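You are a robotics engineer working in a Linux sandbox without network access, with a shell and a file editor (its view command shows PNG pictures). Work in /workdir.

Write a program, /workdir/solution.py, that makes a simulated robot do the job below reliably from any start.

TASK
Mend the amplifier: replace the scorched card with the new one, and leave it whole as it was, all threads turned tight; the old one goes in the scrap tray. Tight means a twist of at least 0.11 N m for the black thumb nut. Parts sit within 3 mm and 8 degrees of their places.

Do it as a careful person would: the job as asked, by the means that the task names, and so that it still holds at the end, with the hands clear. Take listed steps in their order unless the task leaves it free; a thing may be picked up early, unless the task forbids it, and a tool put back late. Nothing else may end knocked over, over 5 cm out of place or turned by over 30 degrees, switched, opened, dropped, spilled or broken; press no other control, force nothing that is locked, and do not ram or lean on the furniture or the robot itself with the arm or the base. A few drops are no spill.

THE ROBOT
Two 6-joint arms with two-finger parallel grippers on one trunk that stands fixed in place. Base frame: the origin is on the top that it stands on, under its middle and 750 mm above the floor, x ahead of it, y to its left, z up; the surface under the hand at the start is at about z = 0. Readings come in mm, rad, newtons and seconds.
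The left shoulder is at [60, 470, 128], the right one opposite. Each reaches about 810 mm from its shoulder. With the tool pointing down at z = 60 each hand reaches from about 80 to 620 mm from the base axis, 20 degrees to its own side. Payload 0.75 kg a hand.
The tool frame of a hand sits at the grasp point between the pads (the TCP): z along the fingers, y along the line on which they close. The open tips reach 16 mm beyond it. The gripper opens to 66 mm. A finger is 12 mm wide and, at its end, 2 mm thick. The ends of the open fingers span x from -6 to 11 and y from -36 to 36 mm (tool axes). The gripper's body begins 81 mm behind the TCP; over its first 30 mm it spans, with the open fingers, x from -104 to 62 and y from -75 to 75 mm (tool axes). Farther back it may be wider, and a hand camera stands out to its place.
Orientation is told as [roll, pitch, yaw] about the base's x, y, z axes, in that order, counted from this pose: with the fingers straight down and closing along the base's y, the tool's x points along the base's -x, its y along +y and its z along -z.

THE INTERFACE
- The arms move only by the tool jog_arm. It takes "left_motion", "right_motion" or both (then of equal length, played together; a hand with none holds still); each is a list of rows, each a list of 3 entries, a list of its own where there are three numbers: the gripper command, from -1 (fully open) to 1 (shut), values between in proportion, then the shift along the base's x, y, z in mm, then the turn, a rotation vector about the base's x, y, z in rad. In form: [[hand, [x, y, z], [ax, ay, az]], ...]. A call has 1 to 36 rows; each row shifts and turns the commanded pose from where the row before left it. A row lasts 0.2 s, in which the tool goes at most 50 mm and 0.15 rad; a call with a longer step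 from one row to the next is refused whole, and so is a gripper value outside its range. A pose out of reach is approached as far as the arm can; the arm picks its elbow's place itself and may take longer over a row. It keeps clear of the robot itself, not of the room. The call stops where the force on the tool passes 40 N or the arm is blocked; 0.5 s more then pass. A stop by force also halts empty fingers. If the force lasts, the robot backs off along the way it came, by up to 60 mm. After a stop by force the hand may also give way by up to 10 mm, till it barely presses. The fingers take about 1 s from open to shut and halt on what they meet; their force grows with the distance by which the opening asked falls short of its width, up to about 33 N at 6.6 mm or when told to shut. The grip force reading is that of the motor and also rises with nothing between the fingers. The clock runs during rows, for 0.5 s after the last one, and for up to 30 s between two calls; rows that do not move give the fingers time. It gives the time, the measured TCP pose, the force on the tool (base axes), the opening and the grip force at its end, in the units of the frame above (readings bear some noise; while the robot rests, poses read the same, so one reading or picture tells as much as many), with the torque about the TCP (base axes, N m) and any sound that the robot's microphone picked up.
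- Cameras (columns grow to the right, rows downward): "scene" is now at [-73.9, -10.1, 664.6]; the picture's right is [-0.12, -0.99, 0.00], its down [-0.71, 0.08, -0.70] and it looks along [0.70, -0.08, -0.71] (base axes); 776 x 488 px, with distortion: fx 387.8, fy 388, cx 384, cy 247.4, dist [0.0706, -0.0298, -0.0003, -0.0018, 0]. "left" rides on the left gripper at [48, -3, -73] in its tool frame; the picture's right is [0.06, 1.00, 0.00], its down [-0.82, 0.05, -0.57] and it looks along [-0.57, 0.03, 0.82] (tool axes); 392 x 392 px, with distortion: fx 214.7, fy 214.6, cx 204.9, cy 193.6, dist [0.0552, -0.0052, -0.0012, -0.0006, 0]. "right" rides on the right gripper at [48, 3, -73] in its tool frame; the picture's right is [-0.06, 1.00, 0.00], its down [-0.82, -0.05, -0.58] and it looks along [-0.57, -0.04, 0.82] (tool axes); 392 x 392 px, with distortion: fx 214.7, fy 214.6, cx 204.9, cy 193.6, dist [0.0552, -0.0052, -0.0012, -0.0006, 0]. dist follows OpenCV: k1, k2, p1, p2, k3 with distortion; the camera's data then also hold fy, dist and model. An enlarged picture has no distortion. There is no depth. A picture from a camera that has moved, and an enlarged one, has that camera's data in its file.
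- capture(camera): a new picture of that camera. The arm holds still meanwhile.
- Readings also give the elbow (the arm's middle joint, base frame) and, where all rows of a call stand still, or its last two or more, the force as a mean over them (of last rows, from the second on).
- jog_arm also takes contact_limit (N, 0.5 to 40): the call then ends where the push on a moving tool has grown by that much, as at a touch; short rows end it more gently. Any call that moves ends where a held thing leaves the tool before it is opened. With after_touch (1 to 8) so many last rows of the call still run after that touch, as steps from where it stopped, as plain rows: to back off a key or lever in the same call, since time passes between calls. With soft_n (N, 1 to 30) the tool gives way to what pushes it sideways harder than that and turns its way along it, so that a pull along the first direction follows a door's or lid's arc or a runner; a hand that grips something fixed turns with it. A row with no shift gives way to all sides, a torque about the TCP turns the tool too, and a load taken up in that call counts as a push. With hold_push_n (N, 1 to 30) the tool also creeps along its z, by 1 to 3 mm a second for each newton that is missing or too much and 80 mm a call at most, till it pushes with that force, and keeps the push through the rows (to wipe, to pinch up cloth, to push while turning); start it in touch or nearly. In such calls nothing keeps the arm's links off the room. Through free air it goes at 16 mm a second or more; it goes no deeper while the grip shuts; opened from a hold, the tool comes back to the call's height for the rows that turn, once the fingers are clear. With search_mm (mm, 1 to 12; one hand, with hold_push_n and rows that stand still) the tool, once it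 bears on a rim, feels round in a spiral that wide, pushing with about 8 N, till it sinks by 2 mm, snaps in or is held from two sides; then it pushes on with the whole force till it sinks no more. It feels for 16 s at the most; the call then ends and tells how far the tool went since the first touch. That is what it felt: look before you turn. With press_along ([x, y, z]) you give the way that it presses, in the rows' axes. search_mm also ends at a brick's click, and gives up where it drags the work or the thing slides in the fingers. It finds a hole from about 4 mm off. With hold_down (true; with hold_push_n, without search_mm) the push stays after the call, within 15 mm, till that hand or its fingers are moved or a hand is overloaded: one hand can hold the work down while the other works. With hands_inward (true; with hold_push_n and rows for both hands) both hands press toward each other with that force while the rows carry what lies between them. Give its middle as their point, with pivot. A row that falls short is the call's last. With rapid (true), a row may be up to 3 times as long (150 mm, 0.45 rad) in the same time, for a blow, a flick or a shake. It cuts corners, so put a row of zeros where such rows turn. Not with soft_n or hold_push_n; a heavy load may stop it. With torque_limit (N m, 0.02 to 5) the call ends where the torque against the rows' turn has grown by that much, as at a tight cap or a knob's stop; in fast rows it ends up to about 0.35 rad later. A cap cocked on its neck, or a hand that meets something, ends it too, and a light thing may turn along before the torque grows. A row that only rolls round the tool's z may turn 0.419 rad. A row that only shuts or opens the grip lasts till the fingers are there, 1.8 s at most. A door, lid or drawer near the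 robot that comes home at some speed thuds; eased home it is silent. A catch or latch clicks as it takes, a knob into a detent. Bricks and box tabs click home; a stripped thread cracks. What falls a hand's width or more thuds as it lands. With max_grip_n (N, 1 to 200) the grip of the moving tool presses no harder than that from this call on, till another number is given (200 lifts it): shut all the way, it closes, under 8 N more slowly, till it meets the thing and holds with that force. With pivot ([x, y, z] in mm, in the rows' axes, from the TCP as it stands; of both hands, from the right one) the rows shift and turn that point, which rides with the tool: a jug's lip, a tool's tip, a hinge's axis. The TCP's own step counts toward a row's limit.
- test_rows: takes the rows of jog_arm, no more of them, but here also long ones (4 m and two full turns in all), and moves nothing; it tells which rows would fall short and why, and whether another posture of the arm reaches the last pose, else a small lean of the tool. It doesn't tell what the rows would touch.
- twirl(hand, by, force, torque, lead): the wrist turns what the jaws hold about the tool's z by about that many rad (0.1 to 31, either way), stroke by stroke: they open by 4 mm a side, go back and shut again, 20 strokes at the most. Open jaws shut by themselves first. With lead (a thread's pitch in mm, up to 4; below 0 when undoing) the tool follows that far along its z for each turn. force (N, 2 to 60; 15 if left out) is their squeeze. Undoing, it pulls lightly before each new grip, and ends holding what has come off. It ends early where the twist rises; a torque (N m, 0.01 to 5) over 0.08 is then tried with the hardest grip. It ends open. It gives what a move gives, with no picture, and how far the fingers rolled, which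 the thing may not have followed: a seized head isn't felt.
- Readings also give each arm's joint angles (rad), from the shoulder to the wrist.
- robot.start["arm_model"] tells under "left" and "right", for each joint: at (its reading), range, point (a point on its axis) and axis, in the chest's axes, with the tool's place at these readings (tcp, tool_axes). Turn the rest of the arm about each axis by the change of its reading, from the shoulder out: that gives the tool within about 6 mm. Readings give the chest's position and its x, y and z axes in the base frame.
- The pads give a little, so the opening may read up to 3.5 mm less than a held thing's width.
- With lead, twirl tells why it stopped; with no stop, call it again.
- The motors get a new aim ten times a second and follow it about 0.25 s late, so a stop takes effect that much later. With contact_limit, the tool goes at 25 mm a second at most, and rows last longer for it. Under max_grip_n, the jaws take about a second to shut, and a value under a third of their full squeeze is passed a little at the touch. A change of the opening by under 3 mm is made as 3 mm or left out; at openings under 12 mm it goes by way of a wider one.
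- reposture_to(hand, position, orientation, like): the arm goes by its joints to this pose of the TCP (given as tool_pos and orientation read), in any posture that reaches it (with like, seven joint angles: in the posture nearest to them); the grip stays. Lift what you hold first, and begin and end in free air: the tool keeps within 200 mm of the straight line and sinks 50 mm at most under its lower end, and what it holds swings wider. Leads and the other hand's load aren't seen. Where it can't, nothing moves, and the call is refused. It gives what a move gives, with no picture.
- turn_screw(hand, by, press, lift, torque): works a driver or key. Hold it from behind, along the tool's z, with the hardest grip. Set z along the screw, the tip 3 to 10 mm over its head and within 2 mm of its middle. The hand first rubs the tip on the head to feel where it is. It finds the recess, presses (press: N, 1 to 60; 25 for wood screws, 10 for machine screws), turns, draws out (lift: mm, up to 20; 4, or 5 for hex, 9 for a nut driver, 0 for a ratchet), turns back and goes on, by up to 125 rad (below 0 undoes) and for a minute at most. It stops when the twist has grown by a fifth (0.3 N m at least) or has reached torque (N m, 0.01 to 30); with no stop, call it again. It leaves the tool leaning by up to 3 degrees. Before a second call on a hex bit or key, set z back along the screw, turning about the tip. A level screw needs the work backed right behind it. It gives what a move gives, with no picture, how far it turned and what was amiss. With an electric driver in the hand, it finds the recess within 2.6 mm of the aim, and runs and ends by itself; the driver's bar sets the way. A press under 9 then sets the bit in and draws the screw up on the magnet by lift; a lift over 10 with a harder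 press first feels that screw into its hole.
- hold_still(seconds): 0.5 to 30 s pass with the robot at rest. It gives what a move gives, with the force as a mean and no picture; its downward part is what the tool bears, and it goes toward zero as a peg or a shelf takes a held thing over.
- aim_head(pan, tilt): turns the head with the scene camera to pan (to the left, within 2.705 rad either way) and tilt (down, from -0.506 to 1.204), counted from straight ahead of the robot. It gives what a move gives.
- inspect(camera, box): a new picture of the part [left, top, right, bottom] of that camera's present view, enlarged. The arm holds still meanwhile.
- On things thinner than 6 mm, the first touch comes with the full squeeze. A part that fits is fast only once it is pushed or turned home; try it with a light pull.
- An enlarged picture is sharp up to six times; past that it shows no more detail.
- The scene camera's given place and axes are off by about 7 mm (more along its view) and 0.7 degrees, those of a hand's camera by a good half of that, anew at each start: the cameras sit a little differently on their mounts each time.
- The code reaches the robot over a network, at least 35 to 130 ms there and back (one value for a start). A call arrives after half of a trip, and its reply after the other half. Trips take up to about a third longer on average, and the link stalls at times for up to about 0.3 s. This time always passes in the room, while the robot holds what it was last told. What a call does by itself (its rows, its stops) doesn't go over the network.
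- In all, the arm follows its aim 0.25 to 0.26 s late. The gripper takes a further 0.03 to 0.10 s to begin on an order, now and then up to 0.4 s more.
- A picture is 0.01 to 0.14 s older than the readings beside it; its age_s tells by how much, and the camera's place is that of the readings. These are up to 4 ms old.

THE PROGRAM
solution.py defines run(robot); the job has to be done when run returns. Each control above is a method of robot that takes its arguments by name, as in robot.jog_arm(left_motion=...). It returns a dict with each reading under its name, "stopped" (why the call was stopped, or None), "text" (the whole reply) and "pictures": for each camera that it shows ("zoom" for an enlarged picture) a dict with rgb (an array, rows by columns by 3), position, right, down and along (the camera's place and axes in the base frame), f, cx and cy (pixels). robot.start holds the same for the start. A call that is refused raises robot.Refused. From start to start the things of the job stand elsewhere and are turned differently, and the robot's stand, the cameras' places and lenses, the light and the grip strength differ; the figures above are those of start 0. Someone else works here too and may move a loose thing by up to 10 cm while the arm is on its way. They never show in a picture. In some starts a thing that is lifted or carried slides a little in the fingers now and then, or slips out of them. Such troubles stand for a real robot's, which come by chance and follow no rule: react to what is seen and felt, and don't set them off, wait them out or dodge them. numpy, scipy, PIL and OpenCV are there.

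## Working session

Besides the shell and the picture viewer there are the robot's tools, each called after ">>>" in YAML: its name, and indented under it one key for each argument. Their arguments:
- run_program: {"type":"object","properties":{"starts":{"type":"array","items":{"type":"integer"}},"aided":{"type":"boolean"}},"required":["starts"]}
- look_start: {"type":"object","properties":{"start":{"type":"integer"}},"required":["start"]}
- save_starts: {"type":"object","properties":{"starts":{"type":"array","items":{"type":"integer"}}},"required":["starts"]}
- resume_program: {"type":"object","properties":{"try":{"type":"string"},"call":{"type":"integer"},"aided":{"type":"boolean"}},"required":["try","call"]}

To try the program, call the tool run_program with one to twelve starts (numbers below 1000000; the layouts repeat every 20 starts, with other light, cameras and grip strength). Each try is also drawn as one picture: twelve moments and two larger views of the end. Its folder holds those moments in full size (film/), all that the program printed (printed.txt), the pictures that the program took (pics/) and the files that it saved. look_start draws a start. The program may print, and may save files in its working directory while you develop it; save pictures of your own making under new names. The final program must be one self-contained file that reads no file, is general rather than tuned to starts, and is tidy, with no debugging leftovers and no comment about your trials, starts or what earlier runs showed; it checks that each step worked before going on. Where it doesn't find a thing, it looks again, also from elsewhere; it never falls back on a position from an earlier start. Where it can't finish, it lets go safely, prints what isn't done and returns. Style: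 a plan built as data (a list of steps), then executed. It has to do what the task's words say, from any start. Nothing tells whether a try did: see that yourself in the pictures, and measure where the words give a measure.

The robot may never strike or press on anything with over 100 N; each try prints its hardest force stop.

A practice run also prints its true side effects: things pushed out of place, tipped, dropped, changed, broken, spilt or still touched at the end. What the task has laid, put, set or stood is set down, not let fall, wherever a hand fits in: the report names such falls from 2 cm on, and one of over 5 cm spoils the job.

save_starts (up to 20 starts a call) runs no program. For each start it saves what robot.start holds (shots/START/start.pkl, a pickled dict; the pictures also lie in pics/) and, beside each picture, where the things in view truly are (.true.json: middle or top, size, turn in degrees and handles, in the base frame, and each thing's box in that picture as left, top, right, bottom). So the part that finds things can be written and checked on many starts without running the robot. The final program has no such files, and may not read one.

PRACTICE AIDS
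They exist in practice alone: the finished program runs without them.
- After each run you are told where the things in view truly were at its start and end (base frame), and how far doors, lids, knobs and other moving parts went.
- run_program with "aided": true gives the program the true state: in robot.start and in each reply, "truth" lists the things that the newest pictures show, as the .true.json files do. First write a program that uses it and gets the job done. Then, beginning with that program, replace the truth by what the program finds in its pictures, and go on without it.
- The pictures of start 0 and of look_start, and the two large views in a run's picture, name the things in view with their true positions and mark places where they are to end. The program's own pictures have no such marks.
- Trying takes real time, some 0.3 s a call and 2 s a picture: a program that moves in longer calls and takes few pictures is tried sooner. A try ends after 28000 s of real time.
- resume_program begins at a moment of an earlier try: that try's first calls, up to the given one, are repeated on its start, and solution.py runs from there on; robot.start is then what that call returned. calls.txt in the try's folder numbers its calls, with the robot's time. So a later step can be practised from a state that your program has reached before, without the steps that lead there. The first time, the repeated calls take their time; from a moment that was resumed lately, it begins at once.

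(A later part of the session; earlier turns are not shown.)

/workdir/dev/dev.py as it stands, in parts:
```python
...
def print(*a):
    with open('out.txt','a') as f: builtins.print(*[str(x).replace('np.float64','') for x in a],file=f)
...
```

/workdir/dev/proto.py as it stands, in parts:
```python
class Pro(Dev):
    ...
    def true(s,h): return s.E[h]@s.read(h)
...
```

```bash
cd /workdir && for f in dev/dev.py dev/mk.py dev/env.py dev/dbg.py dev/e9.py dev/e10.py dev/e11.py; do echo "#### $f"; cat $f; done
```

```text
#### dev/dev.py
import pickle
import builtins
def print(*a):
    with open('out.txt','a') as f: builtins.print(*[str(x).replace('np.float64','') for x in a],file=f)
np.set_printoptions(precision=2,suppress=True,linewidth=200)
_call=Link.call
LOG=[]
def _logged(self,control,**kw):
    r=_call(self,control,**kw)
    LOG.append((ncalls()+1,control,kw,dict(r),{k:v for k,v in self.readings.items() if k not in('pictures','truth','text','arm_model')}))
    if r.get('stopped'): print(ncalls(),'STOPPED',r['stopped'])
    for k in r:
        if 'sound' in k or 'heard' in k: print(ncalls(),'SOUND',k,r[k])
    return r
Link.call=_logged
_view=Arm.view
def _view2(self,box=None):
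    v=_view(self,box); LOG[-1][3].update(cam=v.pose.copy(),mount=self.mount.copy(),gap=self.gap,side=self.side); return v
Arm.view=_view2
def say(a,t=''):
    print(ncalls(),t,'t',a.link.readings['time_s'],a.pose[:3,3].round(1),'q6',a.joints[5].round(2),'gap',a.gap,a.read('grip_force'),'F',a.read('force'),a.read('moment'),'e',(a.strain()*1e3).round(0))
def truth(a,name):
    return [(t['centre'],t['yaw'],t['tilt']) for t in a.link.readings.get('truth',[]) if name in t['name']]
def savelog(robot): pickle.dump((robot.start,LOG),open('log.pkl','wb'))
CLOSED=Shape().plus(LID,frame((0,0,63)))
for _s in STUDS: CLOSED=CLOSED.plus(NUT,frame((*_s,66)))
def fix(a,shape,W,doubt=(5,5,3,.04,.04,.04),z=70,quiet=False):
    v=a.view(); piv=carry(inv(W),a.pose[:3,3]); piv[2]=z
    f=locate([v],shape,inv(v.pose)@W,doubt,piv); a.correct(W@inv(f.pose)@inv(a.mount))
    if not quiet: print(ncalls(),'fix',round(f.matched),round(f.share,2),a.pose[:3,3].round(1),a.shift.round(1),np.degrees(turn_of(a.twist)).round(1))
# ---- checkpoints
import base64, zlib, time
STATE=globals().get('STATE')
OFFSET=0
STATES={}
def ncalls(): return OFFSET+len(LOG)
def dump_state(job,tag):
    arms={a.side:({k:v for k,v in vars(a).items() if k not in('link','chain')},vars(a.chain)) for a in (job.left,job.right)}
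    rest={k:v for k,v in vars(job).items() if k not in('link','left','right')}
    STATES[tag]=pickle.dumps(dict(calls=ncalls(),arms=arms,rest=rest,readings={k:v for k,v in job.link.readings.items() if k not in('pictures','text','arm_model')}))
    pickle.dump(STATES,open('states.pkl','wb'))
    print('== checkpoint',tag,'call',ncalls(),'t',job.link.readings['time_s'],'real',round(time.time()-T0))
def load_state(cls,robot):
    global OFFSET
    s=pickle.loads(zlib.decompress(base64.b64decode(STATE))); OFFSET=s['calls']
    job=object.__new__(cls); job.link=Link(robot); job.link.readings=s['readings']; vars(job).update(s['rest'])
    for side,(av,cv) in s['arms'].items():
        a=object.__new__(Arm); vars(a).update(av); a.link=job.link; a.chain=object.__new__(Chain); vars(a.chain).update(cv); setattr(job,side,a)
    return job
T0=time.time()
#### dev/mk.py
# usage: mk.py exp.py [run tag]   -> solution.py (dev build)
import sys,glob,pickle,zlib,base64
txt=''.join(open(f).read() for f in sorted(glob.glob('/workdir/src/*.py')))
if len(sys.argv)>2:
    d=glob.glob('/workdir/runs/%s*'%sys.argv[2])[0]
    st=pickle.load(open(d+'/states.pkl','rb'))
    key=[k for k in st if str(k)==sys.argv[3]][0]
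    txt+='STATE=%r\n'%base64.b64encode(zlib.compress(st[key]))
    print('resume',d.split('/')[-1],'call',pickle.loads(st[key])['calls'])
txt+=open('/workdir/dev/dev.py').read()+open(sys.argv[1]).read()
compile(txt,'s','exec')
open('/workdir/solution.py','w').write(txt)
#### dev/env.py
import glob as _g
for _f in sorted(_g.glob('/workdir/src/*.py'))+['/workdir/dev/dbg.py']:
    exec(compile(open(_f).read(),_f,'exec'))
#### dev/dbg.py
import pickle
def overlay(view,shape,pose,k=2,reach=2.5):
    im=cv2.resize((255*(view.rgb/255)**0.7).astype(np.uint8),None,fx=k,fy=k,interpolation=cv2.INTER_CUBIC)
    return draw(im,view,shape,pose,k,reach)
def draw(im,view,shape,pose,k=2,reach=2.5):
    g=np.sqrt(view.focal[0]/215)
    P,tg,n,tr=find_edges(view,shape,pose,reach*g)
    if len(P):
        uv=view.project(carry(pose,P)); miss=np.sum((tg-uv)*n,1)
        for p,m,t in zip(uv,miss,tr):
            cv2.circle(im,tuple(np.round((p+.5)*k-.5).astype(int)),1,(0,255,0) if t>.3 and abs(m)<.8*g else (255,0,0) if t>.3 else (255,0,255),-1)
    return im
def tile(ims,cols):
    h=max(i.shape[0] for i in ims); w=max(i.shape[1] for i in ims)
    ims=[np.pad(i,((0,h-i.shape[0]),(0,w-i.shape[1]),(0,0))) for i in ims]
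    while len(ims)%cols: ims.append(np.zeros_like(ims[0]))
    return np.vstack([np.hstack(ims[i:i+cols]) for i in range(0,len(ims),cols)])
def save(name,rgb): cv2.imwrite('/workdir/tmp/'+name+'.png',np.ascontiguousarray(rgb[:,:,::-1]))
def loadlog(n,start='*'):
    import glob,pickle
    return pickle.load(open(glob.glob('/workdir/runs/%03d_start%s/log.pkl'%(n,start))[0],'rb'))
np.set_printoptions(precision=2,suppress=True,linewidth=200)
def toolread(rd,h): return frame(rd[h+'_tool_pos'],Rotation.from_euler('xyz',rd[h+'_orientation']).as_matrix()@FINGERS_DOWN)
def logview(LOG,n):
    row=[r for r in LOG if r[0]==n][0]; r=row[3]; v=View(list(r['pictures'].values())[0])
    if 'cam' in r:
        v.pose=r['cam']; v.mount=r['mount']; v.gap=r['gap']
        for side in (-1, 1):
            c=finger_corners(r['gap'],side); v.hide(carry(inv(r['mount']),[*c,c[-1]+side*90*Y,c[0]+side*90*Y]),round(v.focal[0]/90))
    return v
def rect(v,pose,x0,x1,y0,y1,z,s=5,step=10,g=.8):
    """pose: thing in camera frame. picture: +x up, +y left"""
    Xs,Ys=np.meshgrid(np.arange(x1,x0,-1/s),np.arange(y1,y0,-1/s),indexing='ij')
    uv=v.project(carry(pose,np.dstack([Xs,Ys,np.full(Xs.shape,z)]))).astype(np.float32)
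    im=cv2.remap((255*(v.rgb/255)**g).astype(np.uint8),uv[...,0],uv[...,1],cv2.INTER_CUBIC)
    for x in range(int(np.ceil(x0/step))*step,int(x1)+1,step):
        r=int(round((x1-x)*s)); cv2.putText(im,str(x),(2,r+4),0,0.35,(255,0,255),1)
        for y in range(int(np.ceil(y0/step))*step,int(y1)+1,step): cv2.drawMarker(im,(int(round((y1-y)*s)),r),(255,0,255),cv2.MARKER_CROSS,3)
    for y in range(int(np.ceil(y0/step))*step,int(y1)+1,step): cv2.putText(im,str(y),(int(round((y1-y)*s))-10,10),0,0.35,(255,0,255),1)
    return im
def bundle(groups,poses,fn,params,free,reaches=(6,5,4,3,3,2.5),doubt=(3,3,3,.03,.03,.03),pivot=(0,0,40),pd=3.):
    """groups: list of lists of views sharing a camera pose; poses: thing in camera frame"""
    params=dict(params); p0=dict(params); poses=[p.copy() for p in poses]; e0=[p.copy() for p in poses]; pivot=np.array(pivot,float); n=len(free)
    for reach in reaches:
        sh=fn(**params); P0=sh.arrays[0]
        dP=[]
        for k in free:
            q=dict(params); q[k]+=1e-3; Pk=fn(**q).arrays[0]
            dP.append((Pk-P0)/1e-3 if Pk.shape==P0.shape else -(fn(**dict(params,**{k:params[k]-1e-3})).arrays[0]-P0)/1e-3)
        dP=np.array(dP).reshape(n,len(P0),3); key={tuple(np.round(p,6)):i for i,p in enumerate(P0)}
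        N=n+6*len(poses); H=np.zeros((N,N)); g=np.zeros(N); tot=vis=0
        for i,(vs,pose) in enumerate(zip(groups,poses)):
            sl=slice(n+6*i,n+6*i+6); S=np.diag(1/np.square(doubt)); H[sl,sl]+=S; g[sl]-=S@difference(e0[i],pose,pivot)
            for v in vs:
                gr=np.sqrt(v.focal[0]/215); P,tg,nr,tr=find_edges(v,sh,pose,reach*gr)
                if not len(P): continue
                idx=[key[tuple(np.round(p,6))] for p in P]; loc=carry(pose,P); uv=v.project(loc); miss=np.sum((tg-uv)*nr,1)
                s=np.stack([np.sum((v.project(loc+.01*ax)-uv)*nr,1) for ax in pose[:3,:3].T],1)*100
                Jm=np.zeros((len(P),N)); Jm[:,sl]=np.c_[s,np.cross(P-pivot,s)]; Jm[:,:n]=np.einsum('kij,ij->ik',dP[:,idx],s)
                w=tr/(1+(miss/(.3*reach*gr))**2)**2; tot+=w.sum(); vis+=len(P); w=w/(.7*gr)**2
                H+=Jm.T@(Jm*w[:,None]); g+=Jm.T@(w*miss)
        H[:n,:n]+=np.eye(n)/pd**2; g[:n]-=np.array([params[k]-p0[k] for k in free])/pd**2
        d=np.linalg.solve(H,g)
        for k,x in zip(free,d): params[k]+=x
        poses=[nudged(p,d[n+6*i:n+6*i+6],pivot) for i,p in enumerate(poses)]
    sd=np.sqrt(np.diag(inv(H)))
    print('share %.2f'%(tot/vis),'  '.join('%s=%.2f(%.2f)'%(k,params[k],s) for k,s in zip(free,sd)))
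    return params,poses
#### dev/e9.py
class J: pass
def heading(a): return yaw_of(a.pose@frame(axes=FINGERS_DOWN))
def home(j,a): a.travel(pointing_down(carry(j.W,(-100,a.sign*310,190))),150)
def closed(j):
    sh=Shape().plus(LID,frame((0,0,63)))
    for i in range(4):
        if i not in j.off: sh=sh.plus(NUT,frame((*STUDS[i],66)))
    return sh
def undo(j,a,k,spot):
    W=j.W; N=carry(W,(*STUDS[k],0)); sh=closed(j)
    a.grip=1-36/33
    a.travel(pointing_down(N+[0,0,112]),135); fix(a,sh,W,(8,8,4,.04,.04,.05))
    if k in(0,2):
        for w in (-1.5,-3,3,1.5):
            if abs(w)==3: w=np.sign(w)*2.9
            a.send(a.rolling(w-a.joints[5])); print('axis test',w,a.reading[:3,3]); fix(a,sh,W)
        a.send(a.rolling(a.sign*-.9-a.joints[5]))
    a.move(pointing_down(N+[0,0,103])); fix(a,sh,W)
    a.send(a.easing()+a.rolling(WRIST_END-a.joints[5]))
    G=pointing_down(N+[0,0,85],heading(a))@frame((-1,0,0))
    a.move(G,pace=8); print(a.settle(G,FAIR)); say(a)
    rows=a.easing()
    for s in range(7):
        if s: rows=a.gripping(31)+a.rows(shifted(a.command,Z*.75))+a.rolling(2*WRIST_END)
        a.send(rows+a.gripping(0)+a.rolling(-2*WRIST_END)); say(a,'stroke %d'%s)
        if s in(0,6): a.view((130,90,280,240))
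    say(a,truth(a,'lid'))
    a.move(shifted(a.pose,Z*12),pace=4,free=False); say(a,'lifted'); fix(a,Shape().plus(LID,frame((0,0,63))),W)
    j.off.append(k)
    S=carry(W,(*spot,0))
    a.travel(pointing_down(S+[0,0,34]),130); a.view((130,90,280,240)); say(a,'over')
    a.move(pointing_down(S+[0,0,21]),pace=4,free=False); say(a,'down')
    a.jaws(36); a.move(shifted(a.pose,Z*28)); a.view(); a.send(a.easing()); print(truth(a,'nut'))
def run(robot):
    try:
        j=J(); j.link=L=Link(robot); j.left=A=Arm(L,'left'); j.right=B=Arm(L,'right'); j.off=[]
        y0=[t for t in robot.start['truth'] if t['name']=='amplifier lid'][0]['centre'][1]
        j.W=W=frame((340,y0,0))
        B.reposture(pointing_down((240,y0-310,150))); B.calibrate()
        A.reposture(pointing_down((230,y0+310,150))); A.calibrate()
        L.view('scene'); dump_state(j,'cal')
        undo(j,A,0,(-118,30)); dump_state(j,'n0')
        undo(j,A,1,(-118,90)); home(j,A); dump_state(j,'n1')
        undo(j,B,2,(-118,-30)); dump_state(j,'n2')
        undo(j,B,3,(-118,-90)); dump_state(j,'n3')
        a=B; sh=closed(j)
        a.travel(pointing_down(carry(W,(0,0,140))),140); fix(a,sh,W,(8,8,4,.04,.04,.05))
        a.move(pointing_down(carry(W,(0,0,110)))); fix(a,sh,W)
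        G=pointing_down(carry(W,(2.5,0,88))); a.move(G,pace=8); a.settle(G,FAIR); a.view(); a.jaws(0); say(a,'handle')
        a.move(shifted(a.pose,Z*20),pace=4,free=False); say(a,'lifted'); a.view()
        S=carry(W,(-73,-290,0))
        a.travel(pointing_down(S+[0,0,45]),150); a.view(); say(a,'over')
        for z in (36,32,28):
            a.move(pointing_down(S+[0,0,z]),pace=4,free=False); say(a,'down')
        a.jaws(36); a.move(shifted(a.pose,Z*40)); a.view(); home(j,a); dump_state(j,'lid')
        L.view('scene'); a.jaws(66); print(L.readings.get('truth'))
        a.travel(pointing_down(carry(W,(0,0,150))),150); a.view(); a.move(pointing_down(carry(W,(0,-30,110)))); a.view(); home(j,a)
    finally:
        savelog(robot)
#### dev/e10.py
class J: pass
def heading(a): return yaw_of(a.pose@frame(axes=FINGERS_DOWN))
def home(j,a): a.travel(pointing_down(carry(j.W,(-100,a.sign*310,190))),150)
def tour(j,a,tag,z=112):
    for yaw in (0,np.pi/2,np.pi,-np.pi/2):
        back=turn(Z*yaw)@np.array([-8,0,0])
        a.travel(pointing_down(carry(j.W,(0,-28,z))+back,yaw),z); a.send(a.easing()); say(a,tag); a.view(); a.view((100,30,310,240))
def run(robot):
    try:
        j=load_state(J,robot); a=j.right; W=j.W; L=j.link
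        a.grip=-1
        a.travel(pointing_down(carry(W,(0,-28,125))),135)
        tour(j,a,'with bar'); print(L.readings['truth'])
        a.jaws(36); G=pointing_down(carry(W,(0,-28,70)),-np.pi/2)@frame((-2.5,0,0))
        a.travel(G,100); a.settle(G,FAIR); a.view(); a.jaws(0); say(a,'bar')
        a.move(shifted(a.pose,Z*22),pace=4,free=False); say(a,'lifted'); a.view()
        S=carry(W,(-50,-145,0))
        a.travel(pointing_down(S+[0,0,34],0),120); a.view(); say(a,'over')
        a.move(pointing_down(S+[0,0,22],0),pace=4,free=False); say(a,'down')
        a.jaws(60); a.move(shifted(a.pose,Z*28)); a.view(); a.view((100,30,310,240)); a.grip=-1
        a.travel(pointing_down(S+[-10,0,50],np.pi/2),50); a.view(); a.view((100,30,310,240))
        a.travel(pointing_down(carry(W,(0,-28,125))),135)
        tour(j,a,'with card',100); print(L.readings['truth'])
        dump_state(j,'bar')
        a.jaws(40); G=pointing_down(carry(W,(0,-28,52)),-np.pi/2)@frame((-2.5,0,0))
        a.travel(G,100); a.settle(G,FAIR); a.view(); a.jaws(0); say(a,'card'); a.view()
        p=a.pose; jo=a.joints
        for dz in range(2,22,2):
            rows,jo,_=a.line(jo,shifted(p,Z*dz),5); a.send(rows); say(a,'pull %d'%dz); print([ (t['name'][:6],t['centre'],t['tilt']) for t in L.readings['truth'] if 'scorch' in t['name'] or 'bench' in t['name']])
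        a.view()
    finally:
        savelog(robot)
#### dev/e11.py
class J: pass
def run(robot):
    try:
        j=J(); j.link=L=Link(robot); j.left=a=Arm(L,'left'); j.right=B=Arm(L,'right')
        y0=[t for t in robot.start['truth'] if t['name']=='amplifier lid'][0]['centre'][1]
        c=[t for t in robot.start['truth'] if t['name']=='new card'][0]; C=np.array(c['centre']); print(c)
        j.W=W=frame((340,y0,0))
        B.reposture(pointing_down((240,y0-310,150)))
        a.reposture(pointing_down((230,y0+310,150))); a.calibrate(); a.grip=-1
        a.travel(pointing_down(carry(W,(0,90,130))),150); fix(a,CLOSED,W,(8,8,4,.04,.04,.05))
        for yaw in (0,np.pi/2,-np.pi/2,-np.pi):
            a.travel(pointing_down(C+[0,0,55]+turn(Z*yaw)@[-12,0,0],yaw),110 if yaw==0 else 69); a.view(); a.view((125,50,285,210))
        for yaw in (0,-np.pi/2):
            G=pointing_down(C+[0,0,22],yaw,-.6)@frame((-8,0,-22)); a.travel(G,100); a.view(); a.view((125,50,285,210))
        S=np.array([390,y0+200,8])
        for yaw in (0,-np.pi/2):
            a.travel(pointing_down(S+[0,0,48]+turn(Z*yaw)@[-12,0,0],yaw),100); a.view(); a.view((125,50,285,210))
        G=pointing_down(S+[0,0,40],0,-.5)@frame((-8,0,-10)); a.travel(G,100); a.view(); a.view((125,50,285,210))
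        a.jaws(36); a.travel(pointing_down(carry(W,(0,0,112))),130); fix(a,CLOSED,W)
        G=pointing_down(carry(W,(2.5,0,88))); a.move(G,pace=8); a.settle(G,FAIR); a.jaws(0); say(a,'handle')
        p=a.pose; jo=a.joints
        for dz in list(range(4,37,4))+list(range(32,-1,-4)):
            rows,jo,_=a.line(jo,shifted(p,Z*dz),5); a.send(rows); say(a,'pull %d'%dz); print(truth(a,'bench'))
    finally:
        savelog(robot)
```

```bash
cd /workdir && for f in tmp/case.py tmp/card.py tmp/stand.py; do echo "#### $f"; cat $f; done; ls shots/0 shots/0/pics; cat shots/0/pics/*scene.true.json | head -c 5000
```

```text
#### tmp/case.py
def case(wall=2.5,bx=38,by=50,bc=-28,bz=9,mx0=-16,mx1=-10,my=7,tx=0,ty=52,tr=18,tz=45,tR=24,blk=10,kz=62.5,pr=5,py=46,pz=51,pc=-28,card=True):
    s=Shape().outline(oblong(0,0,65,95),63,'light',1,trim=3,step=4)
    s.outline(oblong(0,0,65-wall,95-wall),63,'light',-1,trim=3,step=4)
    s.outline(oblong(0,bc,bx,by),bz,'green',1,trim=2)
    s.outline(oblong((mx0+mx1)/2,bc,(mx1-mx0)/2,my),bz,'light',1,step=1.5)
    s.outline(circle(tx,ty,tr,36),tz,'blue',1)
    for y in(-1,1): s.outline(circle(0,pc+y*py,pr,16),pz,'light',1)
    for x,y in STUDS:
        sx,sy=np.sign(x),np.sign(y)
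        s.line((x-sx*blk,y-8,kz),(x-sx*blk,y+8,kz),sx*X,'light'); s.line((x-8,y-sy*blk,kz),(x+8,y-sy*blk,kz),sy*Y,'light')
        s.solid((x-9.5,y-9.5,5),(x+9.5,y+9.5,62))
    s.solid((-16,36,5),(16,70,44))
    for y in(-1,1): s.solid((-4,-28+y*46-4,5),(4,-28+y*46+4,50))
    if card: s.solid((-8,-46,12),(8,-10,50)); s.solid((-1,-61,12),(3,5,50))
    return s
import inspect
def defaults(fn): return {k:v.default for k,v in inspect.signature(fn).parameters.items()}
#### tmp/card.py
def card(xb=3,L=33,z0=12,z1=38,p=4.6,t=.9,f0=14,f1=38,xf=9,pl=31,px=3,pz=0,yc=0):
    s=Shape()
    s.line((xb,-L,z0),(xb,L,z0),Z,'green',X,2); s.line((xb,-L,z1),(xb,-17,z1),-Z,'green',X,2); s.line((xb,17,z1),(xb,L,z1),-Z,'green',X,2)
    for y in(-1,1):
        s.line((xb,y*L,z0),(xb,y*L,z1),-y*Y,'green',X,2)
        s.line((px,y*pl,pz+1.5),(px,y*pl,z0-1),y*Y,'light',X,2)
    s.line((px,-pl+2,pz),(px,pl-2,pz),-Z,'light',X+Z*.7,2)
    for k in range(-3,4):
        for y in(-1,1): s.line((xf,yc+k*p+y*t,f0),(xf,yc+k*p+y*t,f1),-y*Y,'light',X,4,2)
        s.line((xf,yc+k*p-.5,f0),(xf,yc+k*p+.5,f0),Z,'light',X); s.line((xf,yc+k*p-.5,f1),(xf,yc+k*p+.5,f1),-Z,'light',X)
    s.solid((xb,-14,f0+.3),(xf-.6,14,f1-.3))
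    return s
def lying(c,yaw):
    zc=np.array([np.cos(yaw-np.pi/2),np.sin(yaw-np.pi/2),0]); return frame(np.array(c)-19*zc,np.c_[Z,np.cross(zc,Z),zc])
#### tmp/stand.py
def stand(ox=8,oy=35,h=8,cx=5,cy=32.3,ix=3.6,iy=30.9,d=1.6):
    s=Shape()
    for k in(-1,1):
        s.line((k*ox,-oy,h),(k*ox,oy,h),-k*X,'light',k*X,2)
        s.line((k*ox,-oy,0),(k*ox,oy,0),k*X,'light',k*X,2)
        s.line((-ox,k*oy,h),(ox,k*oy,h),-k*Y,'light',k*Y,1.5)
        s.line((-ox,k*oy,0),(ox,k*oy,0),k*Y,'light',k*Y,1.5)
        s.line((k*cx,-31,h),(k*cx,31,h),k*X,'light',Z,2)
        s.line((-2.5,k*cy,h),(2.5,k*cy,h),k*Y,'light',Z,1)
        s.line((k*ix,-29,h-d),(k*ix,29,h-d),k*X,'light',-k*X,2)
        s.line((-2.5,k*iy,h-d),(2.5,k*iy,h-d),k*Y,'light',-k*Y,1)
        for m in(-1,1): s.line((k*ox,m*oy,.5),(k*ox,m*oy,h),m*Y,'light',k*X,1.2)
        s.solid((min(k*4.2,k*7.4),-34.5,0),(max(k*4.2,k*7.4),34.5,6.6))
    return s
shots/0:
pics
start.pkl

shots/0/pics:
000_left.json
000_left.png
000_left.true.json
000_right.json
000_right.png
000_right.true.json
000_scene.json
000_scene.png
000_scene.true.json
{"time_s": 0.0, "things": [{"name": "amplifier lid", "centre": [340.0, 20.0, 76.0], "size": [190.0, 130.0, 25.0], "yaw": -90.0, "tilt": 0, "foot_top_z": [63.0, 88.0], "box": [288, 284, 398, 353]}, {"name": "new card", "centre": [509.0, 78.0, 9.0], "size": [66.0, 18.0, 38.0], "yaw": 171.0, "tilt": 90, "foot_top_z": [0.0, 18.0], "box": [304, 258, 326, 283]}, {"name": "black thumb nut", "centre": [289.0, 101.0, 73.0], "size": [22.0, 22.0, 14.0], "yaw": -90.0, "tilt": 0, "foot_top_z": [66.0, 80.0], "box": [289, 334, 303, 348]}, {"name": "black thumb nut", "centre": [391.0, 101.0, 73.0], "size": [22.0, 22.0, 14.0], "yaw": -90.0, "tilt": 0, "foot_top_z": [66.0, 80.0], "box": [292, 288, 305, 300]},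 {"name": "black thumb nut", "centre": [289.0, -61.0, 73.0], "size": [22.0, 22.0, 14.0], "yaw": -90.0, "tilt": 0, "foot_top_z": [66.0, 80.0], "box": [382, 325, 395, 338]}, {"name": "black thumb nut", "centre": [391.0, -61.0, 73.0], "size": [22.0, 22.0, 14.0], "yaw": -90.0, "tilt": 0, "foot_top_z": [66.0, 80.0], "box": [377, 281, 388, 293]}, {"name": "scrap", "top": [390.0, -250.0, 9.0], "size": [124.0, 94.0], "yaw": -90.0}, {"name": "bench amplifier", "centre": [335.0, 20.0, 40.0], "size": [190.0, 141.0, 69.0], "yaw": -90.0, "tilt": 0, "foot_top_z": [5.0, 74.0], "box": [288, 340, 398, 368]}, {"name": "repair tray", "centre": [330.0, 20.0, 7.0], "size": [840.0, 280.0, 13.0], "yaw": -90.0, "tilt": 0, "foot_top_z": [0.0, 13.0], "box": [78, 265, 587, 445]}, {"name": "scrap tray", "centre": [390.0, -250.0, 16.0], "size": [130.0, 100.0, 22.0], "yaw": -90.0, "tilt": 0, "foot_top_z": [5.0, 27.0], "box": [436, 274, 511, 322]}, {"name": "amplifier leaflet", "centre": [596.0, -189.0, 133.0], "size": [420.0, 193.0, 265.0], "yaw": -93.0, "tilt": 0, "foot_top_z": [0.0, 265.0], "box": [329, 124, 530, 269]}, {"name": "team t-shirt", "centre": [602.0, 262.0, 44.0], "corners": [[535.0, 118.0, 7.0], [710.0, 191.0, 10.0], [665.0, 338.0, 61.0], [513.0, 333.0, 3.0]], "top_z": 145.0, "own_corners": [[509.0, 255.0, 3.0], [612.0, 281.0, 2.0], [521.0, 138.0, 12.0], [534.0, 322.0, 1.0]], "lies_open": 0.12, "neck": [711.0, 231.0, 4.0], "box": [185, 192, 299, 282]}]}
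```

View /workdir/start0/pics/000_scene.png

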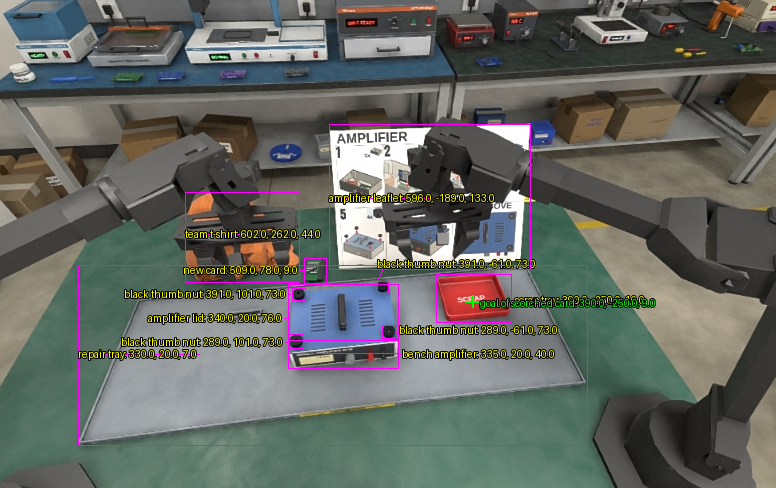

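```bash
cd /workdir && python3 - <<'E'
import json
for s in range(20):
    t=json.load(open(f'shots/{s}/pics/000_scene.true.json'))['things']
    d={x['name']:x for x in t}
    lid=d['amplifier lid']; c=d.get('new card')
    print(s,'lid',lid['centre'][:2],lid['yaw'],'card',c and (c['centre'],c['yaw']),'rel',c and (c['centre'][0]-340,c['centre'][1]-lid['centre'][1]),[ (k[:8],v.get('centre')) for k,v in d.items() if k not in('amplifier lid','new card','black thumb nut','scrap','bench amplifier','repair tray','scrap tray')])
E
cat runs/014_start5/out.txt | tail -40; ls runs/014_start5 runs/014_start5/pics | head -60
```

```text
0 lid [340.0, 20.0] -90.0 card ([509.0, 78.0, 9.0], 171.0) rel (169.0, 58.0) [('amplifie', [596.0, -189.0, 133.0]), ('team t-s', [602.0, 262.0, 44.0])]
1 lid [340.0, 70.0] -90.0 card ([322.0, 261.0, 14.0], 135.0) rel (-18.0, 191.0) [('amplifie', [604.0, -194.0, 133.0]), ('team t-s', [602.0, 312.0, 44.0])]
2 lid [340.0, 70.0] -90.0 card ([274.0, 253.0, 14.0], 77.0) rel (-66.0, 183.0) [('amplifie', [605.0, -115.0, 133.0]), ('team t-s', [602.0, 313.0, 44.0])]
3 lid [340.0, 20.0] -90.0 card ([430.0, 255.0, 14.0], 4.0) rel (90.0, 235.0) [('amplifie', [605.0, -137.0, 133.0]), ('team t-s', [602.0, 262.0, 44.0])]
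4 lid [340.0, 20.0] -90.0 card ([289.0, 178.0, 14.0], -92.0) rel (-51.0, 158.0) [('amplifie', [610.0, -138.0, 133.0]), ('team t-s', [602.0, 263.0, 44.0])]
5 lid [340.0, 20.0] -90.0 card ([315.0, 237.0, 14.0], -171.0) rel (-25.0, 217.0) [('amplifie', [597.0, -117.0, 133.0]), ('team t-s', [602.0, 262.0, 44.0])]
6 lid [340.0, 20.0] -90.0 card ([295.0, 247.0, 14.0], 7.0) rel (-45.0, 227.0) [('team t-s', [602.0, 262.0, 44.0]), ('amplifie', [602.0, -153.0, 133.0])]
7 lid [340.0, 20.0] -90.0 card ([316.0, 237.0, 14.0], 73.0) rel (-24.0, 217.0) [('amplifie', [599.0, -198.0, 133.0]), ('team t-s', [602.0, 262.0, 44.0])]
8 lid [340.0, 20.0] -90.0 card ([326.0, 193.0, 14.0], -23.0) rel (-14.0, 173.0) [('amplifie', [626.0, -174.0, 133.0]), ('team t-s', [602.0, 262.0, 44.0])]
9 lid [340.0, -30.0] -90.0 card ([342.0, 197.0, 14.0], -153.0) rel (2.0, 227.0) [('amplifie', [616.0, -171.0, 133.0]), ('team t-s', [602.0, 212.0, 44.0])]
10 lid [340.0, 20.0] -90.0 card ([334.0, 240.0, 14.0], 132.0) rel (-6.0, 220.0) [('amplifie', [602.0, -225.0, 133.0]), ('team t-s', [602.0, 262.0, 44.0])]
11 lid [340.0, 20.0] -90.0 card ([308.0, 249.0, 14.0], -151.0) rel (-32.0, 229.0) [('amplifie', [599.0, -197.0, 133.0]), ('team t-s', [602.0, 262.0, 44.0])]
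12 lid [340.0, 20.0] -90.0 card ([398.0, 153.0, 14.0], 157.0) rel (58.0, 133.0) [('amplifie', [590.0, -245.0, 133.0]), ('team t-s', [602.0, 262.0, 44.0])]
13 lid [340.0, 20.0] -90.0 card ([291.0, 188.0, 14.0], -36.0) rel (-49.0, 168.0) [('amplifie', [594.0, -220.0, 133.0]), ('team t-s', [602.0, 262.0, 44.0])]
14 lid [340.0, 70.0] -90.0 card ([310.0, 304.0, 14.0], 46.0) rel (-30.0, 234.0) [('amplifie', [612.0, -112.0, 133.0]), ('team t-s', [602.0, 312.0, 44.0])]
15 lid [340.0, 20.0] -90.0 card ([436.0, 83.0, 14.0], 107.0) rel (96.0, 63.0) [('amplifie', [602.0, -135.0, 133.0]), ('team t-s', [602.0, 262.0, 44.0])]
16 lid [340.0, 20.0] -90.0 card ([376.0, 220.0, 15.0], -79.0) rel (36.0, 200.0) [('amplifie', [589.0, -139.0, 133.0]), ('team t-s', [602.0, 262.0, 44.0])]
17 lid [340.0, 20.0] -90.0 card ([314.0, 251.0, 14.0], -3.0) rel (-26.0, 231.0) [('amplifie', [618.0, -196.0, 133.0]), ('team t-s', [602.0, 262.0, 44.0])]
18 lid [340.0, 20.0] -90.0 card ([362.0, 238.0, 14.0], 152.0) rel (22.0, 218.0) [('amplifie', [590.0, -122.0, 133.0]), ('team t-s', [602.0, 262.0, 44.0])]
19 lid [340.0, 20.0] -90.0 card ([265.0, 188.0, 14.0], 169.0) rel (-75.0, 168.0) [('amplifie', [600.0, -103.0, 133.0]), ('team t-s', [602.0, 262.0, 44.0])]
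151 with bar t 346.4 [334.7  -9.5 106.4] q6 1.08 gap 66.0 0.1 F [-1.6 -1.9 -2. ] [0.15 0.05 0.06] e [ 1. -1. -4.  2.  1.  1.]
155 with bar t 349.3 [341.1 -17.1 110. ] q6 -0.51 gap 66.0 0.1 F [5.4 8.1 0.7] [ 0.15 -0.01  0.08] e [ 0.  0. -2.  2.  2.  0.]
159 with bar t 351.9 [346.6  -8.8 114.4] q6 -2.08 gap 66.0 0.1 F [-1.6 -2.6 -1.9] [0.07 0.05 0.01] e [ 0.  1.  0.  2. -1.  1.]
163 with bar t 356.1 [341.2  -1.6 113.1] q6 2.64 gap 66.0 0.1 F [0.7 1.8 0.5] [-0.08  0.13 -0.01] e [-0. -1.  3.  3. -2. -0.]
[{'name': 'yellow retainer bar', 'centre': [338.0, -8.0, 57.0], 'size': [108.0, 16.0, 12.0], 'yaw': -90.0, 'tilt': 0, 'foot_top_z': [51.0, 63.0]}, {'name': 'amplifier lid', 'centre': [262.0, -272.0, 18.0], 'size': [190.0, 130.0, 25.0], 'yaw': -90.0, 'tilt': 0, 'foot_top_z': [5.0, 30.0]}, {'name': 'new card', 'centre': [315.0, 237.0, 14.0], 'size': [66.0, 18.0, 38.0], 'yaw': -171.0, 'tilt': 90, 'foot_top_z': [5.0, 23.0]}, {'name': 'black thumb nut', 'centre': [221.0, 51.0, 12.0], 'size': [22.0, 22.0, 14.0], 'yaw': -28.0, 'tilt': 0, 'foot_top_z': [5.0, 19.0]}, {'name': 'black thumb nut', 'centre': [220.0, 113.0, 12.0], 'size': [22.0, 22.0, 14.0], 'yaw': -42.0, 'tilt': 0, 'foot_top_z': [5.0, 19.0]}, {'name': 'black thumb nut', 'centre': [221.0, -8.0, 12.0], 'size': [22.0, 22.0, 14.0], 'yaw': -150.0, 'tilt': 0, 'foot_top_z': [5.0, 19.0]}, {'name': 'black thumb nut', 'centre': [220.0, -67.0, 12.0], 'size': [22.0, 22.0, 14.0], 'yaw': -162.0, 'tilt': 0, 'foot_top_z': [5.0, 19.0]}, {'name': 'scorched card', 'centre': [338.0, -8.0, 31.0], 'size': [66.0, 18.0, 38.0], 'yaw': -90.0, 'tilt': 0, 'foot_top_z': [12.0, 50.0]}, {'name': 'scrap', 'top': [390.0, -250.0, 9.0], 'size': [124.0, 94.0], 'yaw': -90.0}, {'name': 'bench amplifier', 'centre': [332.0, 20.0, 40.0], 'size': [190.0, 141.0,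 69.0], 'yaw': -90.0, 'tilt': 0, 'foot_top_z': [5.0, 74.0]}, {'name': 'repair tray', 'centre': [330.0, 20.0, 7.0], 'size': [840.0, 280.0, 13.0], 'yaw': -90.0, 'tilt': 0, 'foot_top_z': [0.0, 13.0]}, {'name': 'scrap tray', 'centre': [390.0, -250.0, 16.0], 'size': [130.0, 100.0, 22.0], 'yaw': -90.0, 'tilt': 0, 'foot_top_z': [5.0, 27.0]}, {'name': 'amplifier leaflet', 'centre': [597.0, -117.0, 133.0], 'size': [420.0, 193.0, 265.0], 'yaw': -86.0, 'tilt': 0, 'foot_top_z': [0.0, 265.0]}, {'name': 'team t-shirt', 'centre': [602.0, 262.0, 44.0], 'corners': [[535.0, 118.0, 7.0], [710.0, 191.0, 10.0], [665.0, 338.0, 61.0], [513.0, 333.0, 3.0]], 'top_z': 145.0, 'own_corners': [[509.0, 255.0, 3.0], [612.0, 281.0, 2.0], [521.0, 138.0, 12.0], [534.0, 322.0, 1.0]], 'lies_open': 0.12, 'neck': [711.0, 231.0, 4.0]}]
170 bar t 361.6 [339.2 -11.7  70.8] q6 2.64 gap 11.7 33.0 F [-5.7 -9.   0.1] [ 0.15 -0.04 -0.03] e [-0.  1. -2. -1. -5.  0.]
171 lifted t 363.6 [338.4 -13.7  88.2] q6 2.64 gap 11.7 33.0 F [ 0.3  0.3 -5.4] [ 0.07 -0.04  0.04] e [ -0. -16. -12.   2.   2.  -0.]
174 over t 367.2 [ 290.5 -124.9   31.8] q6 1.02 gap 11.7 33.1 F [1.8 1.  4. ] [-0.08  0.1   0.07] e [-0.  8.  8.  3. -5.  2.]
175 down t 368.6 [ 290.2 -125.    25.2] q6 1.02 gap 11.7 33.2 F [ 1.9  1.5 13.3] [-0.31  0.18  0.01] e [ -1.  14.  13.   3. -18.   0.]
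185 with card t 378.9 [331.4  -8.2  97.2] q6 1.08 gap 66.0 0.0 F [4.3 6.4 0.5] [0.06 0.02 0.06] e [ 0.  1. -4.  2.  4.  0.]
189 with card t 381.5 [342.1 -16.1  98.3] q6 -0.51 gap 66.0 0.0 F [5.1 9.1 0.7] [-0.14  0.02 -0.08] e [-1.  1. -2.  2.  3. -1.]
193 with card t 384.4 [345.9  -9.8 100.2] q6 -2.08 gap 66.0 0.1 F [ 7.4 12.9  1.5] [-0.14 -0.01  0.02] e [-1. -0. -6.  2.  6. -1.]
197 with card t 388.7 [336.9  -0.5 101.1] q6 2.64 gap 66.0 0.1 F [-4.8 -8.7 -2.8] [0.01 0.01 0.03] e [ 1. -1.  5. -2. -9.  0.]
[{'name': 'yellow retainer bar', 'centre': [285.0, -124.0, 11.0], 'size': [108.0, 16.0, 12.0], 'yaw': 0.0, 'tilt': 0, 'foot_top_z': [5.0, 17.0]}, {'name': 'amplifier lid', 'centre': [262.0, -272.0, 18.0], 'size': [190.0, 130.0, 25.0], 'yaw': -90.0, 'tilt': 0, 'foot_top_z': [5.0, 30.0]}, {'name': 'new card', 'centre': [315.0, 237.0, 14.0], 'size': [66.0, 18.0, 38.0], 'yaw': -171.0, 'tilt': 90, 'foot_top_z': [5.0, 23.0]}, {'name': 'black thumb nut', 'centre': [221.0, 51.0, 12.0], 'size': [22.0, 22.0, 14.0], 'yaw': -28.0, 'tilt': 0, 'foot_top_z': [5.0, 19.0]}, {'name': 'black thumb nut', 'centre': [220.0, 113.0, 12.0], 'size': [22.0, 22.0, 14.0], 'yaw': -42.0, 'tilt': 0, 'foot_top_z': [5.0, 19.0]}, {'name': 'black thumb nut', 'centre': [221.0, -8.0, 12.0], 'size': [22.0, 22.0, 14.0], 'yaw': -150.0, 'tilt': 0, 'foot_top_z': [5.0, 19.0]}, {'name': 'black thumb nut', 'centre': [220.0, -67.0, 12.0], 'size': [22.0, 22.0, 14.0], 'yaw': -162.0, 'tilt': 0, 'foot_top_z': [5.0, 19.0]}, {'name': 'scorched card', 'centre': [338.0, -8.0, 31.0], 'size': [66.0, 18.0, 38.0], 'yaw': -90.0, 'tilt': 0, 'foot_top_z': [12.0, 50.0]}, {'name': 'scrap', 'top': [390.0, -250.0, 9.0], 'size': [124.0, 94.0], 'yaw': -90.0}, {'name': 'bench amplifier', 'centre': [332.0, 20.0, 40.0], 'size': [190.0, 141.0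, 69.0], 'yaw': -90.0, 'tilt': 0, 'foot_top_z': [5.0, 74.0]}, {'name': 'repair tray', 'centre': [330.0, 20.0, 7.0], 'size': [840.0, 280.0, 13.0], 'yaw': -90.0, 'tilt': 0, 'foot_top_z': [0.0, 13.0]}, {'name': 'scrap tray', 'centre': [390.0, -250.0, 16.0], 'size': [130.0, 100.0, 22.0], 'yaw': -90.0, 'tilt': 0, 'foot_top_z': [5.0, 27.0]}, {'name': 'amplifier leaflet', 'centre': [597.0, -117.0, 133.0], 'size': [420.0, 193.0, 265.0], 'yaw': -86.0, 'tilt': 0, 'foot_top_z': [0.0, 265.0]}, {'name': 'team t-shirt', 'centre': [602.0, 262.0, 44.0], 'corners': [[535.0, 118.0, 7.0], [710.0, 191.0, 10.0], [665.0, 338.0, 61.0], [513.0, 333.0, 3.0]], 'top_z': 145.0, 'own_corners': [[509.0, 255.0, 3.0], [612.0, 281.0, 2.0], [521.0, 138.0, 12.0], [534.0, 322.0, 1.0]], 'lies_open': 0.12, 'neck': [711.0, 231.0, 4.0]}]
== checkpoint bar call 199 t 388.7 real 959
204 card t 394.3 [339.4 -10.3  52.9] q6 2.63 gap 16.8 32.7 F [0.7 1.3 1. ] [-0.03 -0.06  0.  ] e [ 0. -0.  0. -2. -1.  1.]
206 pull 2 t 395.2 [339.4 -10.3  52.9] q6 2.63 gap 16.8 33.1 F [-2.3 -1.7 -3.7] [ 0.21 -0.22 -0.04] e [-0. -2. -9. -0.  9.  0.]
[('scorch', [338.0, -8.0, 31.0], 1), ('bench ', [332.0, 20.0, 40.0], 0)]
207 pull 4 t 396.0 [339.2 -10.4  53.1] q6 2.63 gap 16.8 33.1 F [ -7.8 -11.6  -8.7] [ 0.31 -0.26 -0.09] e [  0.  -5. -10.  -1.  10.   0.]
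[('scorch', [338.0, -8.0, 31.0], 0), ('bench ', [332.0, 20.0, 40.0], 0)]
208 pull 6 t 396.8 [339.  -10.4  53.2] q6 2.63 gap 16.8 33.2 F [-6.6 -9.6 -8.7] [ 0.33 -0.29 -0.04] e [-0. -9. -9. -1. 10.  0.]
[('scorch', [337.0, -8.0, 32.0], 0), ('bench ', [332.0, 20.0, 40.0], 0)]
209 pull 8 t 397.6 [338.6 -10.6  53.8] q6 2.63 gap 16.8 32.9 F [-5.9 -8.4 -9.4] [ 0.35 -0.26 -0.01] e [ -1. -10. -11.  -1.  11.   1.]
[('scorch', [337.0, -9.0, 32.0], 0), ('bench ', [332.0, 19.0, 40.0], 0)]
210 pull 10 t 398.3 [338.6 -10.7  54.9] q6 2.63 gap 16.8 33.4 F [ -6.4  -8.8 -10.8] [ 0.34 -0.26 -0.06] e [ -0. -13.  -9.  -2.   9.   1.]
[('scorch', [337.0, -9.0, 33.0], 0), ('bench ', [331.0, 19.0, 40.0], 0)]
211 pull 12 t 399.1 [338.4 -10.8  56. ] q6 2.63 gap 16.8 33.0 F [ -6.7  -7.9 -11.9] [ 0.39 -0.24 -0.06] e [  0. -14. -11.  -4.  11.   1.]
[('scorch', [337.0, -9.0, 34.0], 0), ('bench ', [331.0, 19.0, 40.0], 0)]
212 SOUND heard pop
212 pull 14 t 399.8 [338.6 -10.6  59.7] q6 2.63 gap 16.8 32.9 F [-1.1 -0.1 -5.7] [ 0.21 -0.11 -0.1 ] e [ -0. -16.  -0.  -2.  -1.   1.]
[('scorch', [337.0, -9.0, 38.0], 0), ('bench ', [331.0, 19.0, 40.0], 0)]
213 pull 16 t 400.6 [338.6 -10.7  61.1] q6 2.63 gap 16.8 32.9 F [-0.6 -0.2 -5. ] [ 0.2 -0.1 -0.1] e [  0. -17.  -1.  -3.  -0.   2.]
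[('scorch', [337.0, -9.0, 39.0], 0), ('bench ', [331.0, 19.0, 40.0], 0)]
214 pull 18 t 401.4 [338.1 -11.8  62. ] q6 2.63 gap 16.8 33.0 F [ 1.2  2.5 -4.4] [ 0.13 -0.03 -0.08] e [ -0. -18.  -4.  -1.  -2.  -0.]
[('scorch', [336.0, -10.0, 40.0], 1), ('bench ', [331.0, 19.0, 40.0], 0)]
215 pull 20 t 402.1 [337.7 -12.3  62.8] q6 2.63 gap 16.8 33.0 F [-0.4 -0.1 -5.6] [ 0.11 -0.02 -0.1 ] e [  0. -18.  -7.  -2.  -1.   2.]
[('scorch', [335.0, -11.0, 41.0], 1), ('bench ', [331.0, 19.0, 40.0], 0)]
runs/014_start5:
calls.txt
film
film.png
log.pkl
out.txt
pics
printed.txt
solution.py
states.pkl

runs/014_start5/pics:
188_right.json
188_right.png
189_zoom.json
189_zoom.png
192_right.json
192_right.png
193_zoom.json
193_zoom.png
196_right.json
196_right.png
197_zoom.json
197_zoom.png
200_right.json
200_right.png
201_zoom.json
201_zoom.png
205_right.json
205_right.png
209_right.json
209_right.png
211_right.json
211_right.png
215_right.json
215_right.png
216_zoom.json
216_zoom.png
218_right.json
218_right.png
219_zoom.json
219_zoom.png
223_right.json
223_right.png
224_zoom.json
224_zoom.png
227_right.json
227_right.png
228_zoom.json
228_zoom.png
232_right.json
232_right.png
233_zoom.json
233_zoom.png
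236_right.json
236_right.png
237_zoom.json
237_zoom.png
241_right.json
241_right.png
```

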